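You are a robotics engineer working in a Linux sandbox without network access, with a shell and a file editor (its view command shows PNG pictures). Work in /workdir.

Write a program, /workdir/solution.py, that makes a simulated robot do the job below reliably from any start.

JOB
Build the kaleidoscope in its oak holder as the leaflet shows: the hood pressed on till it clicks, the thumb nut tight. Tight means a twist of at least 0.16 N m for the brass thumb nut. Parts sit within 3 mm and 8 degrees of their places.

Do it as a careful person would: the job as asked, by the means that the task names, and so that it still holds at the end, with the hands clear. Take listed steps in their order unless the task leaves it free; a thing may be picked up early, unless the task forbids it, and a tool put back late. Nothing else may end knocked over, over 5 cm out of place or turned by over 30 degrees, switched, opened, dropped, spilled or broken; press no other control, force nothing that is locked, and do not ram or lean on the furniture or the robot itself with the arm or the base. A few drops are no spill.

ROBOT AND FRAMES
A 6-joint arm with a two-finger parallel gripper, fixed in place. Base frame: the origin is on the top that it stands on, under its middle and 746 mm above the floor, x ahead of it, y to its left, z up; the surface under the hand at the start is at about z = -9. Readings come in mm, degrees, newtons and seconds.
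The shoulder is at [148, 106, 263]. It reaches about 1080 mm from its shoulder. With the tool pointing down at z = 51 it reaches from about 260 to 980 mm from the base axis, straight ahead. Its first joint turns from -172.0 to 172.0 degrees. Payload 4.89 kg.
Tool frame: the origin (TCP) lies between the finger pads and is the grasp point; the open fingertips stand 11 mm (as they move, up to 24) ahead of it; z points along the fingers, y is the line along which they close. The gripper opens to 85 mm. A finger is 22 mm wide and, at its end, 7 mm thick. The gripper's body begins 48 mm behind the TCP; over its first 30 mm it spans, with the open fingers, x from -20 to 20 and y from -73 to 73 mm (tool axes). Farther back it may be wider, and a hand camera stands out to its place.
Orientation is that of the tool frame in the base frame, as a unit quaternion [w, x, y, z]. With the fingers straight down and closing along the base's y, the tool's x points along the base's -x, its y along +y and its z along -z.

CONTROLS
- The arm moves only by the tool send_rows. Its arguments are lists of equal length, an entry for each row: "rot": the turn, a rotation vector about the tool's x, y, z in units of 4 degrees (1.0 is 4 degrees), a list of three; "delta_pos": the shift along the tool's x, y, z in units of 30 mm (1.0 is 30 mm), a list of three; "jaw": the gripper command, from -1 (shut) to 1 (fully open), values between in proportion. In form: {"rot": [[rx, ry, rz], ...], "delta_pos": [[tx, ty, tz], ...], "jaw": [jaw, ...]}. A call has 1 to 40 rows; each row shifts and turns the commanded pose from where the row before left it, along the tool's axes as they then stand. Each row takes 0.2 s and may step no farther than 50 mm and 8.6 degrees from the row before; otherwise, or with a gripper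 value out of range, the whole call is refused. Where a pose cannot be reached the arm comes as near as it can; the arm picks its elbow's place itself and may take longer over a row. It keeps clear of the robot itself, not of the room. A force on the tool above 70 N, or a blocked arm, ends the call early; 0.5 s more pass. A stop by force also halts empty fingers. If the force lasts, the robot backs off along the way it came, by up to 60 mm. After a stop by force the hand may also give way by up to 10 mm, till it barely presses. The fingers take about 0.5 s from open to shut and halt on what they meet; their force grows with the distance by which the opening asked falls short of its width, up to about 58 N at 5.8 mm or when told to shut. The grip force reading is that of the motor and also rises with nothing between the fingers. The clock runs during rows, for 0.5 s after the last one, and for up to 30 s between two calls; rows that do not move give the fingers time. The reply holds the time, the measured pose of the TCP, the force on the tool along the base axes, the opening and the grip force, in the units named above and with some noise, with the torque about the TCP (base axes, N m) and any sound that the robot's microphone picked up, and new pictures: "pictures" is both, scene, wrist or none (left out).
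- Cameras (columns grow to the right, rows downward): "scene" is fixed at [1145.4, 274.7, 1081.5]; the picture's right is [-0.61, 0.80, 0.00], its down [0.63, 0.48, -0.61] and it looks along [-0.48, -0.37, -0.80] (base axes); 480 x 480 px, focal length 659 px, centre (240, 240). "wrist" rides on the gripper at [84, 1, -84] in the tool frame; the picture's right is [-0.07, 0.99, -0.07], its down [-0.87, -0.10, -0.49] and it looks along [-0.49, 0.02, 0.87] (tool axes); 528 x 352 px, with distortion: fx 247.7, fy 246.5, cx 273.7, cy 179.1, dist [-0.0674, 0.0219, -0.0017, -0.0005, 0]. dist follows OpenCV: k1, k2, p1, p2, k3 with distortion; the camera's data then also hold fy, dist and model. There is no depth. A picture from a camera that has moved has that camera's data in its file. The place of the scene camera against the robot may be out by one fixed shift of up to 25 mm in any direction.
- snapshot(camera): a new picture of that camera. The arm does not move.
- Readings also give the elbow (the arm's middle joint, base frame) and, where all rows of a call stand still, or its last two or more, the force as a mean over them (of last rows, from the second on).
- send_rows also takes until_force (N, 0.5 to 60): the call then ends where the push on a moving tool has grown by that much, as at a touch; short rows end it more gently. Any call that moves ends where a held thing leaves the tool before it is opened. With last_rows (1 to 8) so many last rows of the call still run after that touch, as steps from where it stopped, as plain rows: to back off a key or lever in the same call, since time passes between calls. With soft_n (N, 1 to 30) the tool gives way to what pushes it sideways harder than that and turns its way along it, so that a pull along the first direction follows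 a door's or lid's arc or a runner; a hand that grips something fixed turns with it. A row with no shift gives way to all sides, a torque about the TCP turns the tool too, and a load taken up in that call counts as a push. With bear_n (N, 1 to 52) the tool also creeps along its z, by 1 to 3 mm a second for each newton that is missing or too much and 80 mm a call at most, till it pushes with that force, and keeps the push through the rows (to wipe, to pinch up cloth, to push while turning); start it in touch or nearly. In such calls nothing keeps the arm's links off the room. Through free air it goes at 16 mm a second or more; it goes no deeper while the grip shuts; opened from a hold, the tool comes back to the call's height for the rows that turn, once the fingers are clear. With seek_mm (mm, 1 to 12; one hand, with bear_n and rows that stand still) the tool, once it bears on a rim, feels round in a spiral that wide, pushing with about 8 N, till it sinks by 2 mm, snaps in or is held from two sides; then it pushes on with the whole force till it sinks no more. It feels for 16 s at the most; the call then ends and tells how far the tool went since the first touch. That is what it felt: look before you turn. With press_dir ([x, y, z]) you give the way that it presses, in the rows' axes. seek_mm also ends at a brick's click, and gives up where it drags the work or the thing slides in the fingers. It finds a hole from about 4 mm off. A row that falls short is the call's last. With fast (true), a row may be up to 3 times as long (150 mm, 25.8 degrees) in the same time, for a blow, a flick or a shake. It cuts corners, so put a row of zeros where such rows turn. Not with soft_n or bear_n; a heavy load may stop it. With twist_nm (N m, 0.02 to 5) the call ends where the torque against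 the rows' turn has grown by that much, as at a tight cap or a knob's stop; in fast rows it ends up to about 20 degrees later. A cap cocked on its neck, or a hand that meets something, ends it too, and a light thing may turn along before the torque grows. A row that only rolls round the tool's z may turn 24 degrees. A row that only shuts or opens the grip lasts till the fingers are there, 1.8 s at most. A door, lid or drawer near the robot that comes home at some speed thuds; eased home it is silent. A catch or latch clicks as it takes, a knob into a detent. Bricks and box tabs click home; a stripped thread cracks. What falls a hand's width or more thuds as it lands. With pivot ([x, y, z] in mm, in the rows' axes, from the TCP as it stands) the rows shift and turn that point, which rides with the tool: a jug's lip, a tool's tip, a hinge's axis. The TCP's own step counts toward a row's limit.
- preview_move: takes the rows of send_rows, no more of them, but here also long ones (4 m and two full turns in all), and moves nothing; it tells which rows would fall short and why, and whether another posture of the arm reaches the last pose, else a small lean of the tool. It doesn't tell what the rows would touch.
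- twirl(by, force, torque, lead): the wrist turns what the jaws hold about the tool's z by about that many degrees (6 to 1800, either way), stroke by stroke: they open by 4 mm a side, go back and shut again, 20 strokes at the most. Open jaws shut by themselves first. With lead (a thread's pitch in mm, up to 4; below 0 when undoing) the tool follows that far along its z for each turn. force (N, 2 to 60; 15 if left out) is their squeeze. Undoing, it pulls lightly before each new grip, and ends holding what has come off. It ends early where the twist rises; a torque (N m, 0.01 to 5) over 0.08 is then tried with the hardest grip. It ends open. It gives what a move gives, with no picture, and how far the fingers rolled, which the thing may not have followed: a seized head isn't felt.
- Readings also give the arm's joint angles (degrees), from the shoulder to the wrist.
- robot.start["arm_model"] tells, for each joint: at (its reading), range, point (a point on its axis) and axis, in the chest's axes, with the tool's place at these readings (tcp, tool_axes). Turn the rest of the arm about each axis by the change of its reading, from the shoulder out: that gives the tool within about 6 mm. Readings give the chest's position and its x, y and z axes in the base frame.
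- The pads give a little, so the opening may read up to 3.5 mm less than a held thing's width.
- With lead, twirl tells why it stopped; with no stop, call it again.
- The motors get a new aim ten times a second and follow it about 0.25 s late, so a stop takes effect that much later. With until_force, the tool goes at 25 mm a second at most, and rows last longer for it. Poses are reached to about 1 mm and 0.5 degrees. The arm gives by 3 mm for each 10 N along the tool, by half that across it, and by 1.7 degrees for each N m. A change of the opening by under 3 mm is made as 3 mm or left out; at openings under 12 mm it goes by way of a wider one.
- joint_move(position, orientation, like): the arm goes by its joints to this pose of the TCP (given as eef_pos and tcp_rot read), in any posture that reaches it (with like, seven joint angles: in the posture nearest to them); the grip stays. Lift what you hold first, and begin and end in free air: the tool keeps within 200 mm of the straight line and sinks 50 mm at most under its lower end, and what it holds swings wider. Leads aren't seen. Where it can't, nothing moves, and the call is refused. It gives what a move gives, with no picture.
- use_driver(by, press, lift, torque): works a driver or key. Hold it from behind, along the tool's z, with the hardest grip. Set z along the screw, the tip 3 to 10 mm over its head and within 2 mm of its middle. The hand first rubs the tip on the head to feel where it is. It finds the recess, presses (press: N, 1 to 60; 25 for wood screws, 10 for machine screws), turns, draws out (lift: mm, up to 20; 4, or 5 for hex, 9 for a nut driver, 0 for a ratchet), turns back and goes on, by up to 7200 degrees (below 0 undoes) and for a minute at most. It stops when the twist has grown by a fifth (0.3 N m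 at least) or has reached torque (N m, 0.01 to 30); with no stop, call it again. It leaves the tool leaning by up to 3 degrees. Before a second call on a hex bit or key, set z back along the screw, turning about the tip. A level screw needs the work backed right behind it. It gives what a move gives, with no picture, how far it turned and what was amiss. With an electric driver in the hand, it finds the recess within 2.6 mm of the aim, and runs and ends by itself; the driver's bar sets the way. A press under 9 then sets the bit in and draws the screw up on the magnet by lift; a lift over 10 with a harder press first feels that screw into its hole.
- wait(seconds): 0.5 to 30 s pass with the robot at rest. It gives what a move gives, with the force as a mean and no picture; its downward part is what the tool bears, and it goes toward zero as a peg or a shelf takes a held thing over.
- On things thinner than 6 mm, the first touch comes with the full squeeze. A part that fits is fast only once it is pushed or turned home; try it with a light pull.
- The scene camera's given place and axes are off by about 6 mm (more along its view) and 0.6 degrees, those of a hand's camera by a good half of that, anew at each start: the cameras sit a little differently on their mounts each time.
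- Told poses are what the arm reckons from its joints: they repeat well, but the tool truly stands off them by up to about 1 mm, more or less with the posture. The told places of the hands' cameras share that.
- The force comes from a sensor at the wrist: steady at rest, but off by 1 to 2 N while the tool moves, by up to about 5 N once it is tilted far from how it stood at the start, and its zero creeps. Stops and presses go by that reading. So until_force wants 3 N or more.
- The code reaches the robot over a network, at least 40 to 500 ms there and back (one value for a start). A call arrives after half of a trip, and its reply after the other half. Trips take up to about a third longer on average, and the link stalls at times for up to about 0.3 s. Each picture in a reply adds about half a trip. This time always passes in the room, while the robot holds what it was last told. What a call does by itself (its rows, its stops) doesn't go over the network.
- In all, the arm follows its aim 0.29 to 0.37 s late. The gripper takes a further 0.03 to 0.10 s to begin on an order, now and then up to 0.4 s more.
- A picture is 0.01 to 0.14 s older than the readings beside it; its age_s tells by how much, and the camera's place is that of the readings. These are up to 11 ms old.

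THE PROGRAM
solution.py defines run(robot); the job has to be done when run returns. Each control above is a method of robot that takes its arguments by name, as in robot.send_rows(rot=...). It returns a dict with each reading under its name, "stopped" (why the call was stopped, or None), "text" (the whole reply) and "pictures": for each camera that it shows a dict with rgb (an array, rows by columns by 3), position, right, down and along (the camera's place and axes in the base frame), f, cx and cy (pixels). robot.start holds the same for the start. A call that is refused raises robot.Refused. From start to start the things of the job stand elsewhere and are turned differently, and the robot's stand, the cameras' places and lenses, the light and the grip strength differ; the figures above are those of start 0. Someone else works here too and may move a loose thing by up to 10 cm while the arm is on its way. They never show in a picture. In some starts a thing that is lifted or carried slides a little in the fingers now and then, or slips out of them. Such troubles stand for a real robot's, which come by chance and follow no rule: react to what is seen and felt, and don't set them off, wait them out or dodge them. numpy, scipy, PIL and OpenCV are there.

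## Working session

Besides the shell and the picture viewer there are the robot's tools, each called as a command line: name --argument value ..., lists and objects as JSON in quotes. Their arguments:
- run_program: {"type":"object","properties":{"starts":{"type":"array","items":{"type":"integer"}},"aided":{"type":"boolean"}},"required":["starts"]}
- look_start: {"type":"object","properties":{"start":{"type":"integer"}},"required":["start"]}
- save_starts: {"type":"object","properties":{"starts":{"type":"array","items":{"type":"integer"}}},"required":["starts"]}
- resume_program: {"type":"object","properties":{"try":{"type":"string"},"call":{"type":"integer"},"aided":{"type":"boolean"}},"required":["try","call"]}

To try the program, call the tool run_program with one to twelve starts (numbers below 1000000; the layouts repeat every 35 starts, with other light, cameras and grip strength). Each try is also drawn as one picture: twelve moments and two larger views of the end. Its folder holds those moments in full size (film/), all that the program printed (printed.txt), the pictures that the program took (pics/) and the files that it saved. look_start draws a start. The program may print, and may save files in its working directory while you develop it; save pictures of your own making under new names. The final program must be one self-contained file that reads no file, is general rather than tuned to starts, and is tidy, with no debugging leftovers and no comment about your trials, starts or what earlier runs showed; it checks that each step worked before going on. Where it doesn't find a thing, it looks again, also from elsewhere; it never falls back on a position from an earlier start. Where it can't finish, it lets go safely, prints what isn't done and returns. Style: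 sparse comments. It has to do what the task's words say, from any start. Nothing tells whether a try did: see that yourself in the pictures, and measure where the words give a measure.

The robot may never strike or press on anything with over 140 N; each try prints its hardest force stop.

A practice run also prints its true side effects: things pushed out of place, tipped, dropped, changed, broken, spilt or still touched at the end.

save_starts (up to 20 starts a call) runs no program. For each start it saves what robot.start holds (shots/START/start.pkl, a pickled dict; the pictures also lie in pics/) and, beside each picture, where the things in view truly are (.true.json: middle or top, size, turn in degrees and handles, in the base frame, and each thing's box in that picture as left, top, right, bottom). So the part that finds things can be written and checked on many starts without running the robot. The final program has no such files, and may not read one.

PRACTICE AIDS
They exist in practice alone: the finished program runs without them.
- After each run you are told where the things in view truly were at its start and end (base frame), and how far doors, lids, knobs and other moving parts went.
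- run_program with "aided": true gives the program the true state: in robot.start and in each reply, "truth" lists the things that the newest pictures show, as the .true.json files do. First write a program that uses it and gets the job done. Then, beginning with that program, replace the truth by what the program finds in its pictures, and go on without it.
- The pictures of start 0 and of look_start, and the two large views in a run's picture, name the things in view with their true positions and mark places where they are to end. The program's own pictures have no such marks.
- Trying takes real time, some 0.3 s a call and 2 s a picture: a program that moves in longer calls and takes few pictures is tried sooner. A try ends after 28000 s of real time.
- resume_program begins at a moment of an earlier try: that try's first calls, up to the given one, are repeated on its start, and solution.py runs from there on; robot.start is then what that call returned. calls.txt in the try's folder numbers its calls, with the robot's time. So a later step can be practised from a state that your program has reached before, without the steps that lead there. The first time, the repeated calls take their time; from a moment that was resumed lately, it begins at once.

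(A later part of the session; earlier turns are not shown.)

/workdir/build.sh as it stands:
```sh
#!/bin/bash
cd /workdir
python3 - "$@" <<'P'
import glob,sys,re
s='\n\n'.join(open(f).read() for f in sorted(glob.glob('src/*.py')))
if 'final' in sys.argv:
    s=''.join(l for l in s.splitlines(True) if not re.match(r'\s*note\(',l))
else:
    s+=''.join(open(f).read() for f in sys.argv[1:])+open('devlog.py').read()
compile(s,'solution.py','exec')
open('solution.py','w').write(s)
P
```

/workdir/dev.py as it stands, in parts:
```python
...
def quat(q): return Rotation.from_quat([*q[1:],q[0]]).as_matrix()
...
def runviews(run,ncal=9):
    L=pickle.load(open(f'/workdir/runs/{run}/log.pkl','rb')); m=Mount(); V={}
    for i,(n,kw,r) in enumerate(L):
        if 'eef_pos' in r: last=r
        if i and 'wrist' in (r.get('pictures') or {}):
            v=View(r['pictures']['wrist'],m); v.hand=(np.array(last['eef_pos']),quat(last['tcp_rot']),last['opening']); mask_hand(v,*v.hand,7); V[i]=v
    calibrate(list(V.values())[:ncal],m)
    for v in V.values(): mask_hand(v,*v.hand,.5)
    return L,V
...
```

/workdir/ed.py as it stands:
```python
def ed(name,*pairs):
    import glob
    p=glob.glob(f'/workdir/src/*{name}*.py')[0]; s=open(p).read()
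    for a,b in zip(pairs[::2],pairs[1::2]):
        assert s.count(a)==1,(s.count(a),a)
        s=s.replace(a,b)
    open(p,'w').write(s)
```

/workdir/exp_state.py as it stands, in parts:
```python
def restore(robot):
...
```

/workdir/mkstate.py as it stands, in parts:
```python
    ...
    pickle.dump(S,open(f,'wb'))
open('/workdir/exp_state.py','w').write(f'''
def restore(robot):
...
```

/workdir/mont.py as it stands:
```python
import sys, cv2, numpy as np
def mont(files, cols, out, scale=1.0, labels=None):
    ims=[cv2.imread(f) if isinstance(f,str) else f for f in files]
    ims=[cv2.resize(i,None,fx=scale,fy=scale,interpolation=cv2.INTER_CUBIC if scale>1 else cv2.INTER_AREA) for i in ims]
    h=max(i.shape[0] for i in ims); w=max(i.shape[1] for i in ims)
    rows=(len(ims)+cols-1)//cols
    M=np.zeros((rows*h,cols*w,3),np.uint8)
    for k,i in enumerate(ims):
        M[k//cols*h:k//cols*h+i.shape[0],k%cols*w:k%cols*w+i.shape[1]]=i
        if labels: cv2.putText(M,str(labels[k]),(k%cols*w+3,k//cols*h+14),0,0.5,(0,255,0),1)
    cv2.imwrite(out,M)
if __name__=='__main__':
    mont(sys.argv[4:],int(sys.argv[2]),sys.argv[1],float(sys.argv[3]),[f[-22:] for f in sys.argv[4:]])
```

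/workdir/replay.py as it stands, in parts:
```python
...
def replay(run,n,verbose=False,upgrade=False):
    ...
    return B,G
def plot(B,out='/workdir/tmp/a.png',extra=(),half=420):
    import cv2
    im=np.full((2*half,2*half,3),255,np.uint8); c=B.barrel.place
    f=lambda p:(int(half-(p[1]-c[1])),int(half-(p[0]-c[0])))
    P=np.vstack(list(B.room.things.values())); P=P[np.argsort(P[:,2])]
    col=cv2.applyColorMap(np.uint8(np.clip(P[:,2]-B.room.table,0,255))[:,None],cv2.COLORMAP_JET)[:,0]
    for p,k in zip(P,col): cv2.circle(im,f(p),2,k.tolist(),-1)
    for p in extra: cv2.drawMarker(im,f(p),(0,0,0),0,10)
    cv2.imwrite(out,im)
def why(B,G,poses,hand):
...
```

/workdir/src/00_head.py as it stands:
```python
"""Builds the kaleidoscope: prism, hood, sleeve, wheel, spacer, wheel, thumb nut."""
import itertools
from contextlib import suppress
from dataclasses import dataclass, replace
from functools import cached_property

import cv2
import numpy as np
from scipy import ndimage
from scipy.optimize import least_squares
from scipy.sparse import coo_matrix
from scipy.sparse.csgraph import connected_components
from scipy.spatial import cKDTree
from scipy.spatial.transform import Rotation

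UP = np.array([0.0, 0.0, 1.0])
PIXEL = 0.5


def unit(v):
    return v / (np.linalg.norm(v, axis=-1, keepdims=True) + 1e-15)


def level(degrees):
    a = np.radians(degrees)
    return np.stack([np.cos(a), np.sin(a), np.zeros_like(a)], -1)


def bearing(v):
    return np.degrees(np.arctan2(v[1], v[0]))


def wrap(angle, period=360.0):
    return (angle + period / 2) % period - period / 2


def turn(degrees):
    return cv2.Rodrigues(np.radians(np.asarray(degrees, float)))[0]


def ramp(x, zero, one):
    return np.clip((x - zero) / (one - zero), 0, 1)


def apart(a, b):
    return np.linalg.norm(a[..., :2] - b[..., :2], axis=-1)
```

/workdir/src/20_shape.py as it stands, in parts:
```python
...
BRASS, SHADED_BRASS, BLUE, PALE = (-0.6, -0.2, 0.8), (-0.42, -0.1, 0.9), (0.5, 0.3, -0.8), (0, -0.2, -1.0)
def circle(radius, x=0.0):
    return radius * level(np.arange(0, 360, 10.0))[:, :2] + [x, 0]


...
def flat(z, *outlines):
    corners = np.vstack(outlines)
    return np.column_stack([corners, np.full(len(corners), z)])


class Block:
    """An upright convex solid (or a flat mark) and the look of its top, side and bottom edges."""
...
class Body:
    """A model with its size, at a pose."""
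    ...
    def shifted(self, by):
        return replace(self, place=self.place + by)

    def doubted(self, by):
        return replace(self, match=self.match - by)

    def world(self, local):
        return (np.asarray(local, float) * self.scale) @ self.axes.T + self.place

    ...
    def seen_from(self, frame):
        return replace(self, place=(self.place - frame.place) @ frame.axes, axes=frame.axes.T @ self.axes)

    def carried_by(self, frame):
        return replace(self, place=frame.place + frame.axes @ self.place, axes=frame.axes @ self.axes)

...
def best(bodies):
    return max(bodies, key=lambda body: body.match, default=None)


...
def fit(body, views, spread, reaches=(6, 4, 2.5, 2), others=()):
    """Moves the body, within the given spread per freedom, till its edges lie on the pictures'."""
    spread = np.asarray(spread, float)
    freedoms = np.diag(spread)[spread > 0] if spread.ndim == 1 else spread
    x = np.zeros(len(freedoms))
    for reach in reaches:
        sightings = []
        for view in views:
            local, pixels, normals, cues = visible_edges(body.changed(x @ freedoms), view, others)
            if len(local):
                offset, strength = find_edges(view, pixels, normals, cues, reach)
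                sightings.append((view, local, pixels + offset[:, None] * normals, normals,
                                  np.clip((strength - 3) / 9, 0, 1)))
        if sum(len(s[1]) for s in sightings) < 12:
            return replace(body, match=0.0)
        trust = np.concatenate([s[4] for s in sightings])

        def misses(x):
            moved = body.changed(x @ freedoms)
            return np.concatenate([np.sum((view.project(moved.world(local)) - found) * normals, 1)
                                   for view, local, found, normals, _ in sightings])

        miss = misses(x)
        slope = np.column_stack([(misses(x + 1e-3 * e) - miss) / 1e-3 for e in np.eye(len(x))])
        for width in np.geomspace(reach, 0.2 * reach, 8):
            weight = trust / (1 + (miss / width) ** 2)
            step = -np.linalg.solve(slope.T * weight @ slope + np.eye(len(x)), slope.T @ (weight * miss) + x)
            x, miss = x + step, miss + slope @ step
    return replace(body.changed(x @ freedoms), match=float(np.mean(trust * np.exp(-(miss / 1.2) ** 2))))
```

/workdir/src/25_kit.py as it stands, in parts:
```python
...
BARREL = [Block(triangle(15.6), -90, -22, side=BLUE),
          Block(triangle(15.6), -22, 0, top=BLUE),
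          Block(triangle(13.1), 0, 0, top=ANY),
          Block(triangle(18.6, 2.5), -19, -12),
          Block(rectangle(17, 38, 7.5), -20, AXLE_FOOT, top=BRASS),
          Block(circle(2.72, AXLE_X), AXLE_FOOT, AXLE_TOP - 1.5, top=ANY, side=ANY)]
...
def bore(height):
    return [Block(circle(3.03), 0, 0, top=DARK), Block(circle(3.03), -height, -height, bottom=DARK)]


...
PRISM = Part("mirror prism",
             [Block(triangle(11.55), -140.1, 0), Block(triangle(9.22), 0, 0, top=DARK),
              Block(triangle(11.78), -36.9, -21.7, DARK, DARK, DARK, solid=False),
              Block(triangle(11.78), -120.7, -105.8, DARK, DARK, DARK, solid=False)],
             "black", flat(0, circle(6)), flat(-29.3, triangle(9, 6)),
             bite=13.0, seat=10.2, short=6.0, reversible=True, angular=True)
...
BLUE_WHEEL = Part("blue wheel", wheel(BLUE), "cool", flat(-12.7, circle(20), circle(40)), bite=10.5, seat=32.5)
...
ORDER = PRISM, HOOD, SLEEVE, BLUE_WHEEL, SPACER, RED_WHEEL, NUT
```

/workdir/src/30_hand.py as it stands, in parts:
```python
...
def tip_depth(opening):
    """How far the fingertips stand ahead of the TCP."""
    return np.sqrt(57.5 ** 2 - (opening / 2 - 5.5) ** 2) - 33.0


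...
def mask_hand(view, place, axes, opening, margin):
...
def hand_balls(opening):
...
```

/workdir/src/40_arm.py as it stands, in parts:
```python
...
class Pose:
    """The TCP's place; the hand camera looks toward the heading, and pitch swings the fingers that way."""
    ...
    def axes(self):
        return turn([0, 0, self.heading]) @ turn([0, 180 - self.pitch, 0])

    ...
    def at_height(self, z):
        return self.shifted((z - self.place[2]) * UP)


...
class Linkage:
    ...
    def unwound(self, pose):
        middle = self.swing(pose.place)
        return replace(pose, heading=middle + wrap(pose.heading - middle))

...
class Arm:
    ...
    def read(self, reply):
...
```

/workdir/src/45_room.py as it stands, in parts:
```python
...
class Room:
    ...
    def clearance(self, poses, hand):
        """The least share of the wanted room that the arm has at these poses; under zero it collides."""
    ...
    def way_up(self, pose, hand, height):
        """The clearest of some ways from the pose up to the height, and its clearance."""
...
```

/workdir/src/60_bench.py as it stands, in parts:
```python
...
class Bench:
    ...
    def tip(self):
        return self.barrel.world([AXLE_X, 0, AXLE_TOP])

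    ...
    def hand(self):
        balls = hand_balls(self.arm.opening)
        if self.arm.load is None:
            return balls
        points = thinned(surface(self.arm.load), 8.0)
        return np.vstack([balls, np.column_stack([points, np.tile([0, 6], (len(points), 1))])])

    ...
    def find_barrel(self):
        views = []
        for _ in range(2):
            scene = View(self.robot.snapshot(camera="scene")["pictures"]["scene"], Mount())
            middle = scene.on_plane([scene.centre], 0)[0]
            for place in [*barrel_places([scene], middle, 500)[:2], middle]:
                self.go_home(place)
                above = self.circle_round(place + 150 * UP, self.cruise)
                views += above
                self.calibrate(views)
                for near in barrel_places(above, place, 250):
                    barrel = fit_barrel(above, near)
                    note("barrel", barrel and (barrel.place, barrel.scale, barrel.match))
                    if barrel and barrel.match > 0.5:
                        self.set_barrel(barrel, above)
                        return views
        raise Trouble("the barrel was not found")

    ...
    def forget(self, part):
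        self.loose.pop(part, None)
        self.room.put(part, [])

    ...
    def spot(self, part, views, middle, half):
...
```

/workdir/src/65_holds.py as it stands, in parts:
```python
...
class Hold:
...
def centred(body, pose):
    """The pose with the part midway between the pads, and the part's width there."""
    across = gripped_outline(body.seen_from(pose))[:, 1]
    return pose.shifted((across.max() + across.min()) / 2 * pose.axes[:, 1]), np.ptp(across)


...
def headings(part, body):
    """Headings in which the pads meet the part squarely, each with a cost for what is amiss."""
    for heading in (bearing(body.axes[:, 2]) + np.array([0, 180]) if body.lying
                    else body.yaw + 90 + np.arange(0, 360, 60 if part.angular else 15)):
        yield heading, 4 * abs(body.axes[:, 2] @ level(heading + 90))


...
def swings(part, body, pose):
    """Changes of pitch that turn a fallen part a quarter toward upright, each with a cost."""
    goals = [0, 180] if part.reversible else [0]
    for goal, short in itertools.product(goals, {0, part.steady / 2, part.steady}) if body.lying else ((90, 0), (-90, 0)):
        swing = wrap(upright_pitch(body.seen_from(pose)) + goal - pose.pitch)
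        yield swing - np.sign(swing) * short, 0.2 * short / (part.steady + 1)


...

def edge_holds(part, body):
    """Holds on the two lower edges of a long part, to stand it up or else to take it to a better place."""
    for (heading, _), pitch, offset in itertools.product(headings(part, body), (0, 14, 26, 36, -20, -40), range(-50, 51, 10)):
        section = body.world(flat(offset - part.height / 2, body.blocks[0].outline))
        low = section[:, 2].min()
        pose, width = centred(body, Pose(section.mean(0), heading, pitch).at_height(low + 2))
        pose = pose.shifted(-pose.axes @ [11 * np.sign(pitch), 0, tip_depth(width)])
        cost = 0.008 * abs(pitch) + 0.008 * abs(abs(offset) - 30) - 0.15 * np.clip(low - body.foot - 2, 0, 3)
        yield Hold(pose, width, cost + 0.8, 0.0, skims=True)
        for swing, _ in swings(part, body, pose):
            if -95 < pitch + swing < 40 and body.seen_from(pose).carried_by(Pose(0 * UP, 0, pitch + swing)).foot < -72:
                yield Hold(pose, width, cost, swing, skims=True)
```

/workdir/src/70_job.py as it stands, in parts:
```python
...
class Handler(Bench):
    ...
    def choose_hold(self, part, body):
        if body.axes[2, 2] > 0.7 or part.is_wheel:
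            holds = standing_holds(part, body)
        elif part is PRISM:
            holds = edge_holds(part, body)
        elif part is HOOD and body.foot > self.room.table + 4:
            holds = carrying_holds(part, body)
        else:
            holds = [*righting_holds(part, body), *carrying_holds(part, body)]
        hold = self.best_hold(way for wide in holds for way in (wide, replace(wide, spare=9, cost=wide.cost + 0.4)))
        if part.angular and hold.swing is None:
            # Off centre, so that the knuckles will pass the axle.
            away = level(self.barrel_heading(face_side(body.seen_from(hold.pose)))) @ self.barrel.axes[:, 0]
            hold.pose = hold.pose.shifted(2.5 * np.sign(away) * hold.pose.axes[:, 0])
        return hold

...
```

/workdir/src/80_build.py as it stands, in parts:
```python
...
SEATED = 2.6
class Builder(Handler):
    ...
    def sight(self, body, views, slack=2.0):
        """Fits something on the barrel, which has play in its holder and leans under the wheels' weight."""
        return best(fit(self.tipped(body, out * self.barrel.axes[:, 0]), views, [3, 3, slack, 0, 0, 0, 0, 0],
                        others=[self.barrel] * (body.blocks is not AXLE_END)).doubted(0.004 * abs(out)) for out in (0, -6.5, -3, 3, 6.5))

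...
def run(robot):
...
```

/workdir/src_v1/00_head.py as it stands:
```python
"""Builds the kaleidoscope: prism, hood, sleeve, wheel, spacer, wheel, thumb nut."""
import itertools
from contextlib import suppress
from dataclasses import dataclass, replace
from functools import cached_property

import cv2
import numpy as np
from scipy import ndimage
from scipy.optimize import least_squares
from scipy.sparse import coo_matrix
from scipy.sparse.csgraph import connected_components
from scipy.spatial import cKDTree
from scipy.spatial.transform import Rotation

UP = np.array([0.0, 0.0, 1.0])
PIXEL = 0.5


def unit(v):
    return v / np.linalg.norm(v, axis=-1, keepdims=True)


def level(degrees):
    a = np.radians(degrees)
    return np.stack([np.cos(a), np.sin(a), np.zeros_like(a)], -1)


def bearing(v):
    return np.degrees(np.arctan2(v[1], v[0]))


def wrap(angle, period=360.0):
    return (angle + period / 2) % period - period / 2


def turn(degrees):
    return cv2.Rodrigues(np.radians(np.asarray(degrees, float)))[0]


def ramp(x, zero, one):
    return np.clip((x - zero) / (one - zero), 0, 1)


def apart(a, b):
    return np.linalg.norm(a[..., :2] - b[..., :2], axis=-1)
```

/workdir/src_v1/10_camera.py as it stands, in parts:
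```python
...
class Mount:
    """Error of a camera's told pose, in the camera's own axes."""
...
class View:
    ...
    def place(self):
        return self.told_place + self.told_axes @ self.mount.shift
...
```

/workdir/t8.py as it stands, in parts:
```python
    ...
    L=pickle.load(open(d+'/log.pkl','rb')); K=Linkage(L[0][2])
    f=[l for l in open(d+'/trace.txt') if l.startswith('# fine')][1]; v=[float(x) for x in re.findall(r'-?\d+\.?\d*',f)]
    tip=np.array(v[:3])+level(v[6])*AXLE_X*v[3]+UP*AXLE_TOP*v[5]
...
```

```bash
cd /workdir && nproc; grep -n -A4 "^def circle" src/20_shape.py; grep -n "BRASS" src/20_shape.py src/00_head.py | head -3; cat > t15.py <<'P'
import os; os.environ['OMP_NUM_THREADS']='1'; os.environ['OPENBLAS_NUM_THREADS']='1'
from dev import *
import re,glob,sys
from multiprocessing import Pool
def ring(r,n): return r*level(np.arange(0,360,360/n))[:,:2]
def variants(part):
    plain_=[b for b in part.blocks if apart(flat(0,b.outline),0*UP).max()>3.5]
    out=[part.blocks,plain_]
    if part.is_wheel:
        cue=BLUE if part is BLUE_WHEEL else BRASS
        out.append([Block(circle(9.87),-12.7,0,BRASS,creases=True),Block(ring(47.1,72),-12.7,-12.7,cue),Block(circle(50),-16.5,-12.8)])
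    return out
def one(run):
    L=pickle.load(open(f'runs/{run}/log.pkl','rb')); n=0; at={}
    for l in open(f'runs/{run}/trace.txt'):
        if l[0].isdigit(): n=int(l.split()[0])
        num=lambda: [float(x) for x in re.findall(r'-?\d+\.?\d*',l)]
        if l.startswith('# calibrate'): err=num()[1:7]
        if l.startswith('# fine'): f=num()
        m=re.match(r'# in place (.*) \[',l)
        if m: at[m[1]]=n
    mount=Mount(np.array(err)); B=Builder.__new__(Builder); B.barrel=Body(BARREL,np.array(f[3:6]),np.array(f[:3]),turn([0,0,f[6]]))
    def views(n):
        V=[]
        for k in range(n,0,-1):
            if L[k][0]=='snapshot' and len(V)<3:
                r=L[k-1][2]; v=View(L[k][2]['pictures']['wrist'],mount); mask_hand(v,np.array(r['eef_pos']),quat(r['tcp_rot']),r['opening'],.5); V.append(v)
        return V
    s=run[9:]
    for prev,part in zip(ORDER[1:],ORDER[2:]):
        if part.name not in at: continue
        s+=' |'
        VV=[views(at[part.name]),views(at[prev.name])]
        for blocks in variants(part):
            seated=replace(B.seated(part),blocks=blocks); r=[]
            for V in VV:
                fits=[B.sight(seated.shifted(rise*UP),V) for rise in np.arange(0,min(B.tip[2]-seated.foot,13),6)]
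                r.append(best(b.doubted(b.place[2]<seated.place[2]-1.5*SEATED) for b in fits))
            s+=f' {r[0].match*100:.0f}/{max(r[1].match,0)*100:.0f}'+(f'({r[0].place[2]-seated.place[2]:.0f})' if abs(r[0].place[2]-seated.place[2])>2 else '')
    return s
R=[glob.glob(f'runs/0[2-4]*_start{s}')[-1][5:] for s in (214,171,200,168,157,164,151,237,1386,118,125,216)]
with Pool(4) as p:
    for s in p.imap(one,R): print(s,flush=True)
P
time python3 t15.py
```

```text
2
8:def circle(radius, x=0.0):
9-    return radius * level(np.arange(0, 360, 10.0))[:, :2] + [x, 0]
10-
11-
12-def triangle(apothem, cut=0.0):
src/20_shape.py:5:BRASS, SHADED_BRASS, BLUE, PALE = (-0.6, -0.2, 0.8), (-0.42, -0.1, 0.9), (0.5, 0.3, -0.8), (0, -0.2, -1.0)
214 | 66/33 82/33 | 87/20 91/12 86/10 | 64/35 61/32 | 40/19 54/13 63/8
171 | 70/37 63/34 | 92/20 94/15 94/9 | 59/36 60/36 | 52/18 77/12 82/8 | 70/20 59/20
200 | 67/30 60/32 | 91/22 89/17 83/11 | 65/34 62/32 | 59/14 65/13 69/9 | 62/19 47/17
168 | 68/40 66/32 | 84/21 82/15 82/10 | 75/26 74/29 | 64/22 70/11 73/8 | 64/18 51/19
157 | 87/39 86/36 | 95/18 96/18 93/12 | 70/33 68/39 | 59/18 78/12 81/9 | 66/19 55/21
164 | 69/29 68/31 | 86/16 89/15 88/10 | 61/24 62/32 | 60/14 72/13 77/8 | 58/17 39/16
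151 | 87/38 85/38 | 96/19 97/14 97/9 | 62/32 65/42 | 72/18 85/13 89/8 | 72/24 61/21
237 | 66/33 63/37 | 79/23 85/19 84/13 | 56/35 60/42 | 58/20 78/17 81/13 | 71/26 58/23
1386 | 65/36 78/30 | 83/17 81/15 85/10 | 62/29 58/38 | 76/18 81/13 86/9 | 69/28 56/18
118 | 84/29 82/35 | 89/19 89/13 87/8 | 70/32 65/38 | 73/19 81/15 83/10 | 68/24 56/19
125 | 72/28 79/29 | 80/21 79/14 79/9 | 74/35 71/37 | 65/23 68/12 72/9 | 67/24 55/19
216 | 67/36 70/31 | 96/18 97/13 91/9 | 67/34 60/35 | 69/16 77/13 83/9 | 64/24 49/17
real	0m40.802s
user	1m18.879s
sys	0m1.144s
```

```bash
cd /workdir && python3 - <<'P'
from ed import ed
ed('shape','''def circle(radius, x=0.0):
    return radius * level(np.arange(0, 360, 10.0))[:, :2] + [x, 0]''','''def circle(radius, x=0.0, step=10.0):
    return radius * level(np.arange(0, 360, step))[:, :2] + [x, 0]''')
ed('kit','''    return [Block(circle(9.87), -12.7, 0, BRASS, creases=True), *bore(16.5),
            Block(circle(47.1), -12.7, -12.7, cue), Block(circle(50), -16.5, -12.8)]''','''    return [Block(circle(9.87), -12.7, 0, BRASS, creases=True), Block(circle(47.1, step=5.0), -12.7, -12.7, cue),
            Block(circle(50), -16.5, -12.8)]''')
P
cat > t14.py <<'P'
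from replay import *
import cv2,pickle
B,G=replay('044_start240',116)
P=G['PRISM']; body=B.spot(P,B.overview,B.last_seen[P]*[1,1,0],60); B.forget(P)
R={}
for h in G['edge_holds'](P,body):
    p=B.linkage.unwound(h.pose); hand=G['hand_balls'](h.width+9)
    poses=[p.shifted(z*G['UP']) for z in (0,10,20,32)]
    c=B.room.clearance(poses,hand); k=(round(p.heading),p.pitch)
    if k not in R or c>R[k][0]: R[k]=(c,poses,hand)
for k,(c,poses,hand) in R.items(): print(k,round(c,2),why(B,G,poses,hand), round(B.room.way_up(poses[-1],hand,B.cruise+30)[0],2) if c>0 else '')
plot(B,extra=body.corners); im=cv2.imread('tmp/a.png'); f=cv2.imread(sorted(__import__('glob').glob('runs/044_start240/film/*'))[-1])[:,120:520]
cv2.imwrite('tmp/a.png',np.hstack([cv2.resize(im,(400,400),interpolation=cv2.INTER_AREA),f]))
P
time python3 t14.py
```

```text
doubt mirror prism [ 928. -338.    8.] 0.94 False 0.0
doubt mirror prism [ 929. -341.    7.] 0.97 False 0.0
spot mirror prism (array([ 929.04, -340.61,    7.38]), np.float64(0.97), array([ 0.43, -0.9 ,  0.  ]))
(-64, 0) -1.16 (-1.2, (-27, 'barrel', np.float64(63.0), array([ 720., -350.,  230.]))) 
(-64, 14) -1.51 (-1.5, (-44, 'barrel', np.float64(63.0), array([ 720., -350.,  230.]))) 
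(-64, 26) -0.74 (6.1, (-11, 'barrel', np.float64(63.0), array([ 723., -284.,  154.]))) 
(-64, 36) -1.35 (5.7, (-20, 'barrel', np.float64(63.0), array([ 723., -284.,  154.]))) 
(-64, -20) -4.17 (-4.2, (-8, 'barrel', np.float64(63.0), array([ 720., -350.,  230.]))) 
(-64, -40) -13.72 (-13.7, (8, 'barrel', np.float64(63.0), array([ 720., -350.,  230.]))) 
(116, 0) -1.16 (-1.2, (-27, 'barrel', np.float64(63.0), array([ 720., -350.,  230.]))) 
(116, 14) -1.39 (-1.4, (-15, 'barrel', np.float64(63.0), array([ 720., -350.,  230.]))) 
(116, 26) -7.01 (-7.0, (-2, 'barrel', np.float64(63.0), array([ 721., -351.,  230.]))) 
(116, 36) -11.8 (-11.8, (6, 'barrel', np.float64(63.0), array([ 720., -350.,  230.]))) 
(116, -20) -0.83 (4.9, (-12, 'barrel', np.float64(63.0), array([ 722., -345.,  222.]))) 
(116, -40) -0.96 (4.6, (-14, 'barrel', np.float64(63.0), array([ 721., -280.,  141.]))) 
real	0m39.546s
user	0m44.264s
sys	0m1.057s
```

View /workdir/tmp/a.png

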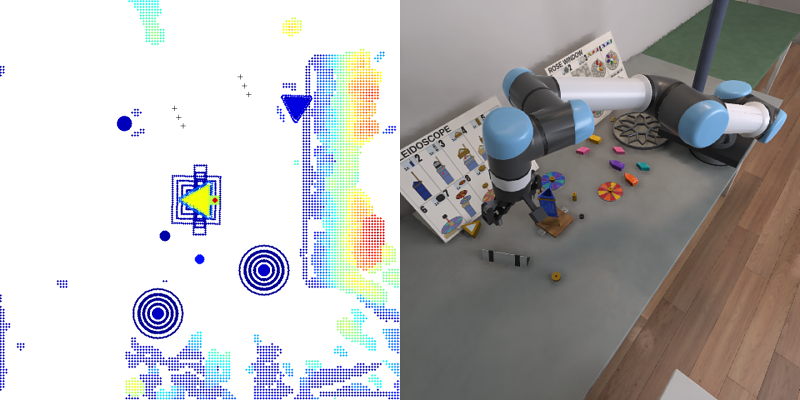

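```bash
cd /workdir; python3 mkstate.py 044_start240 116 && cat > t14.py <<'P'
from dev import *
import replay
exec(open('exp_state.py').read().split('def run')[0])
class R: start=pickle.load(open('runs/044_start240/log.pkl','rb'))[0][2]
B=restore(R); B.forget(PRISM)
z=unit(np.array([.43,-.9,0])); ax=np.column_stack([-UP,np.cross(z,-UP),z]); s=B.barrel.scale
body=Body(PRISM.blocks,s,np.array([929,-340.6,7.4])+70*s[2]*z,ax); print(body.foot,B.room.table)
if abs(body.foot-B.room.table)>4: body=replace(body,axes=ax*[-1,-1,1]); print(body.foot)
for dh in (-60,-45,-30,-15,0,15,30,45,60,90):
    row=[]
    for pitch in (10,15,20,25,30,36,45):
        c=[]
        for off in (-55,-30,0,30,55):
            pose=Pose(body.middle+off*z,-64+dh,pitch).at_height(body.foot+2); w=min((42+22*abs(np.sin(np.radians(dh))))/np.cos(np.radians(dh)),76)
            pose=pose.shifted(-pose.axes@[11,0,tip_depth(w)])
            c.append(B.room.clearance([pose.shifted(k*UP) for k in (0,10,20,32)],hand_balls(w+9)))
        row.append(f'{max(c):5.1f}/{np.argmax(c)}')
    print(f'{dh:4}',*row)
P
python3 t14.py
```

```text
-4.522940391394215 -3.1916363959708907
 -60  -0.9/0  -0.1/0   0.7/0  -0.0/0  -1.0/0  -2.3/0  -4.3/0
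 -45  -1.0/2  -0.3/0   0.6/0   1.0/0   1.0/0   0.9/0  -0.1/0
 -30  -1.3/0  -0.5/0   0.4/0   1.0/0   0.9/0   0.4/0   0.0/2
 -15  -1.6/0  -1.1/0  -0.1/0   0.3/0  -0.2/0  -0.2/0  -1.0/1
   0  -2.1/0  -1.1/4  -0.8/0  -0.6/0  -1.3/0  -1.3/0  -0.2/0
  15  -2.3/3  -2.3/4  -1.4/0  -0.9/0  -1.4/0  -1.2/0  -0.1/0
  30  -1.9/3  -1.5/4  -1.7/4  -1.1/0  -1.2/0  -0.6/0   0.0/0
  45  -1.6/3  -0.8/4  -0.6/4  -1.1/4  -1.2/0  -0.5/0  -0.4/1
  60  -1.2/3  -0.1/4   0.3/4  -0.6/0  -0.4/0  -0.4/0  -1.5/0
  90  -1.1/2   0.4/3   0.2/3  -0.2/4  -0.9/0  -1.2/4  -0.8/4
```

```bash
cd /workdir && python3 - <<'P'
s=open('src/65_holds.py').read()
s=s[:s.index('def edge_holds')]+'''def edge_holds(part, body):
    """Holds on the two lower edges of a long part, to stand it up or else to take it to a better place.

    Fingers that close on it askew turn it into line."""
    for (heading, _), askew, pitch, offset in itertools.product(
            headings(part, body), range(-42, 43, 14), (0, 14, 26, 36, -20, -30, -40), range(-50, 51, 10)):
        if abs(offset) + abs(askew) / 2 > 54:
            continue
        section = body.world(flat(offset - part.height / 2, body.blocks[0].outline))
        low = section[:, 2].min()
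        pose, width = centred(body, Pose(section.mean(0), heading, pitch).at_height(low + 2))
        cosine, sine, _ = level(abs(askew))
        pose, width = replace(pose, heading=heading + askew), (width + 22 * sine) / cosine
        pose = pose.shifted(-pose.axes @ [11 * np.sign(pitch), 0, tip_depth(width)])
        cost = 0.008 * (abs(pitch) + abs(askew) + abs(abs(offset) - 30)) - 0.15 * np.clip(low - body.foot - 2, 0, 3)
        yield Hold(pose, width, cost + 0.8, 0.0, skims=True)
        for swing, _ in () if askew else swings(part, body, pose):
            if -95 < pitch + swing < 40 and body.seen_from(pose).carried_by(Pose(0 * UP, 0, pitch + swing)).foot < -72:
                yield Hold(pose, width, cost, swing, skims=True)
'''
open('src/65_holds.py','w').write(s)
P
python3 mkstate.py 044_start240 116 && echo ok
```

```text
ok
```

resume_program --try "044_start240" --call 117

```text
start 240: the program ran to its end; ended at 1054 s after 388 calls; force stops 0; side effects: none; picture: runs/045_start240/film.png
truly, at the start (base frame, mm): mirror prism middle [890.0, -246.0, 74.0], turned -43.0 degrees; long brass sleeve middle [598.0, -315.0, 15.0], turned 86.0 degrees; blue glass wheel middle [575.0, -450.0, 7.0], turned -46.0 degrees; black spacer middle [647.0, -242.0, 3.0], turned 153.0 degrees; red glass wheel middle [484.0, -228.0, 7.0], turned -27.0 degrees; brass end hood middle [919.0, -381.0, 10.0], turned -23.0 degrees; brass thumb nut middle [883.0, -157.0, 6.0], turned -163.0 degrees
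truly, at the end (base frame, mm): mirror prism middle [724.0, -312.0, 90.0], turned -1.0 degrees; long brass sleeve middle [598.0, -315.0, 15.0], turned 86.0 degrees; blue glass wheel middle [575.0, -450.0, 7.0], turned -46.0 degrees; black spacer middle [647.0, -242.0, 3.0], turned 153.0 degrees; red glass wheel middle [484.0, -228.0, 7.0], turned -27.0 degrees; brass end hood middle [925.0, -525.0, 10.0], turned 27.0 degrees; brass thumb nut middle [883.0, -157.0, 6.0], turned -163.0 degrees; kaleidoscope barrel middle [723.0, -319.0, 121.0], turned 179.0 degrees; kaleidoscope leaflet middle [781.0, -653.0, 140.0], turned 179.0 degrees; pink glass lozenge middle [367.0, -457.0, 8.0], turned -134.0 degrees; purple glass petal middle [355.0, -290.0, 9.0], turned -177.0 degrees; orange glass petal middle [389.0, -199.0, 9.0], turned 166.0 degrees
With the mirror prism: the mirror prism is not in the hand.
With the mirror prism: the mirror prism is not in the hand.
With the mirror prism: the mirror prism is not in the hand.
While letting go of the mirror prism: stopped in row 4: the held thing left the tool; the commanded pose is now the measured one.
While letting go of the mirror prism: stopped in row 5: the held thing left the tool; the commanded pose is now the measured one.
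added mirror prism
```

```bash
cd /workdir && ./build.sh && wc -l solution.py src/* && python3 -c "import solution" && cat build.sh
```

```text
  1837 solution.py
    46 src/00_head.py
   160 src/10_camera.py
   203 src/20_shape.py
    80 src/25_kit.py
    42 src/30_hand.py
   182 src/40_arm.py
    91 src/45_room.py
   137 src/50_search.py
   258 src/60_bench.py
   124 src/65_holds.py
   257 src/70_job.py
   212 src/80_build.py
  3629 total
#!/bin/bash
cd /workdir
python3 - "$@" <<'P'
import glob,sys,re
s='\n\n'.join(open(f).read() for f in sorted(glob.glob('src/*.py')))
if 'final' in sys.argv:
    s=''.join(l for l in s.splitlines(True) if not re.match(r'\s*note\(',l))
else:
    s+=''.join(open(f).read() for f in sys.argv[1:])+open('devlog.py').read()
compile(s,'solution.py','exec')
open('solution.py','w').write(s)
P
```

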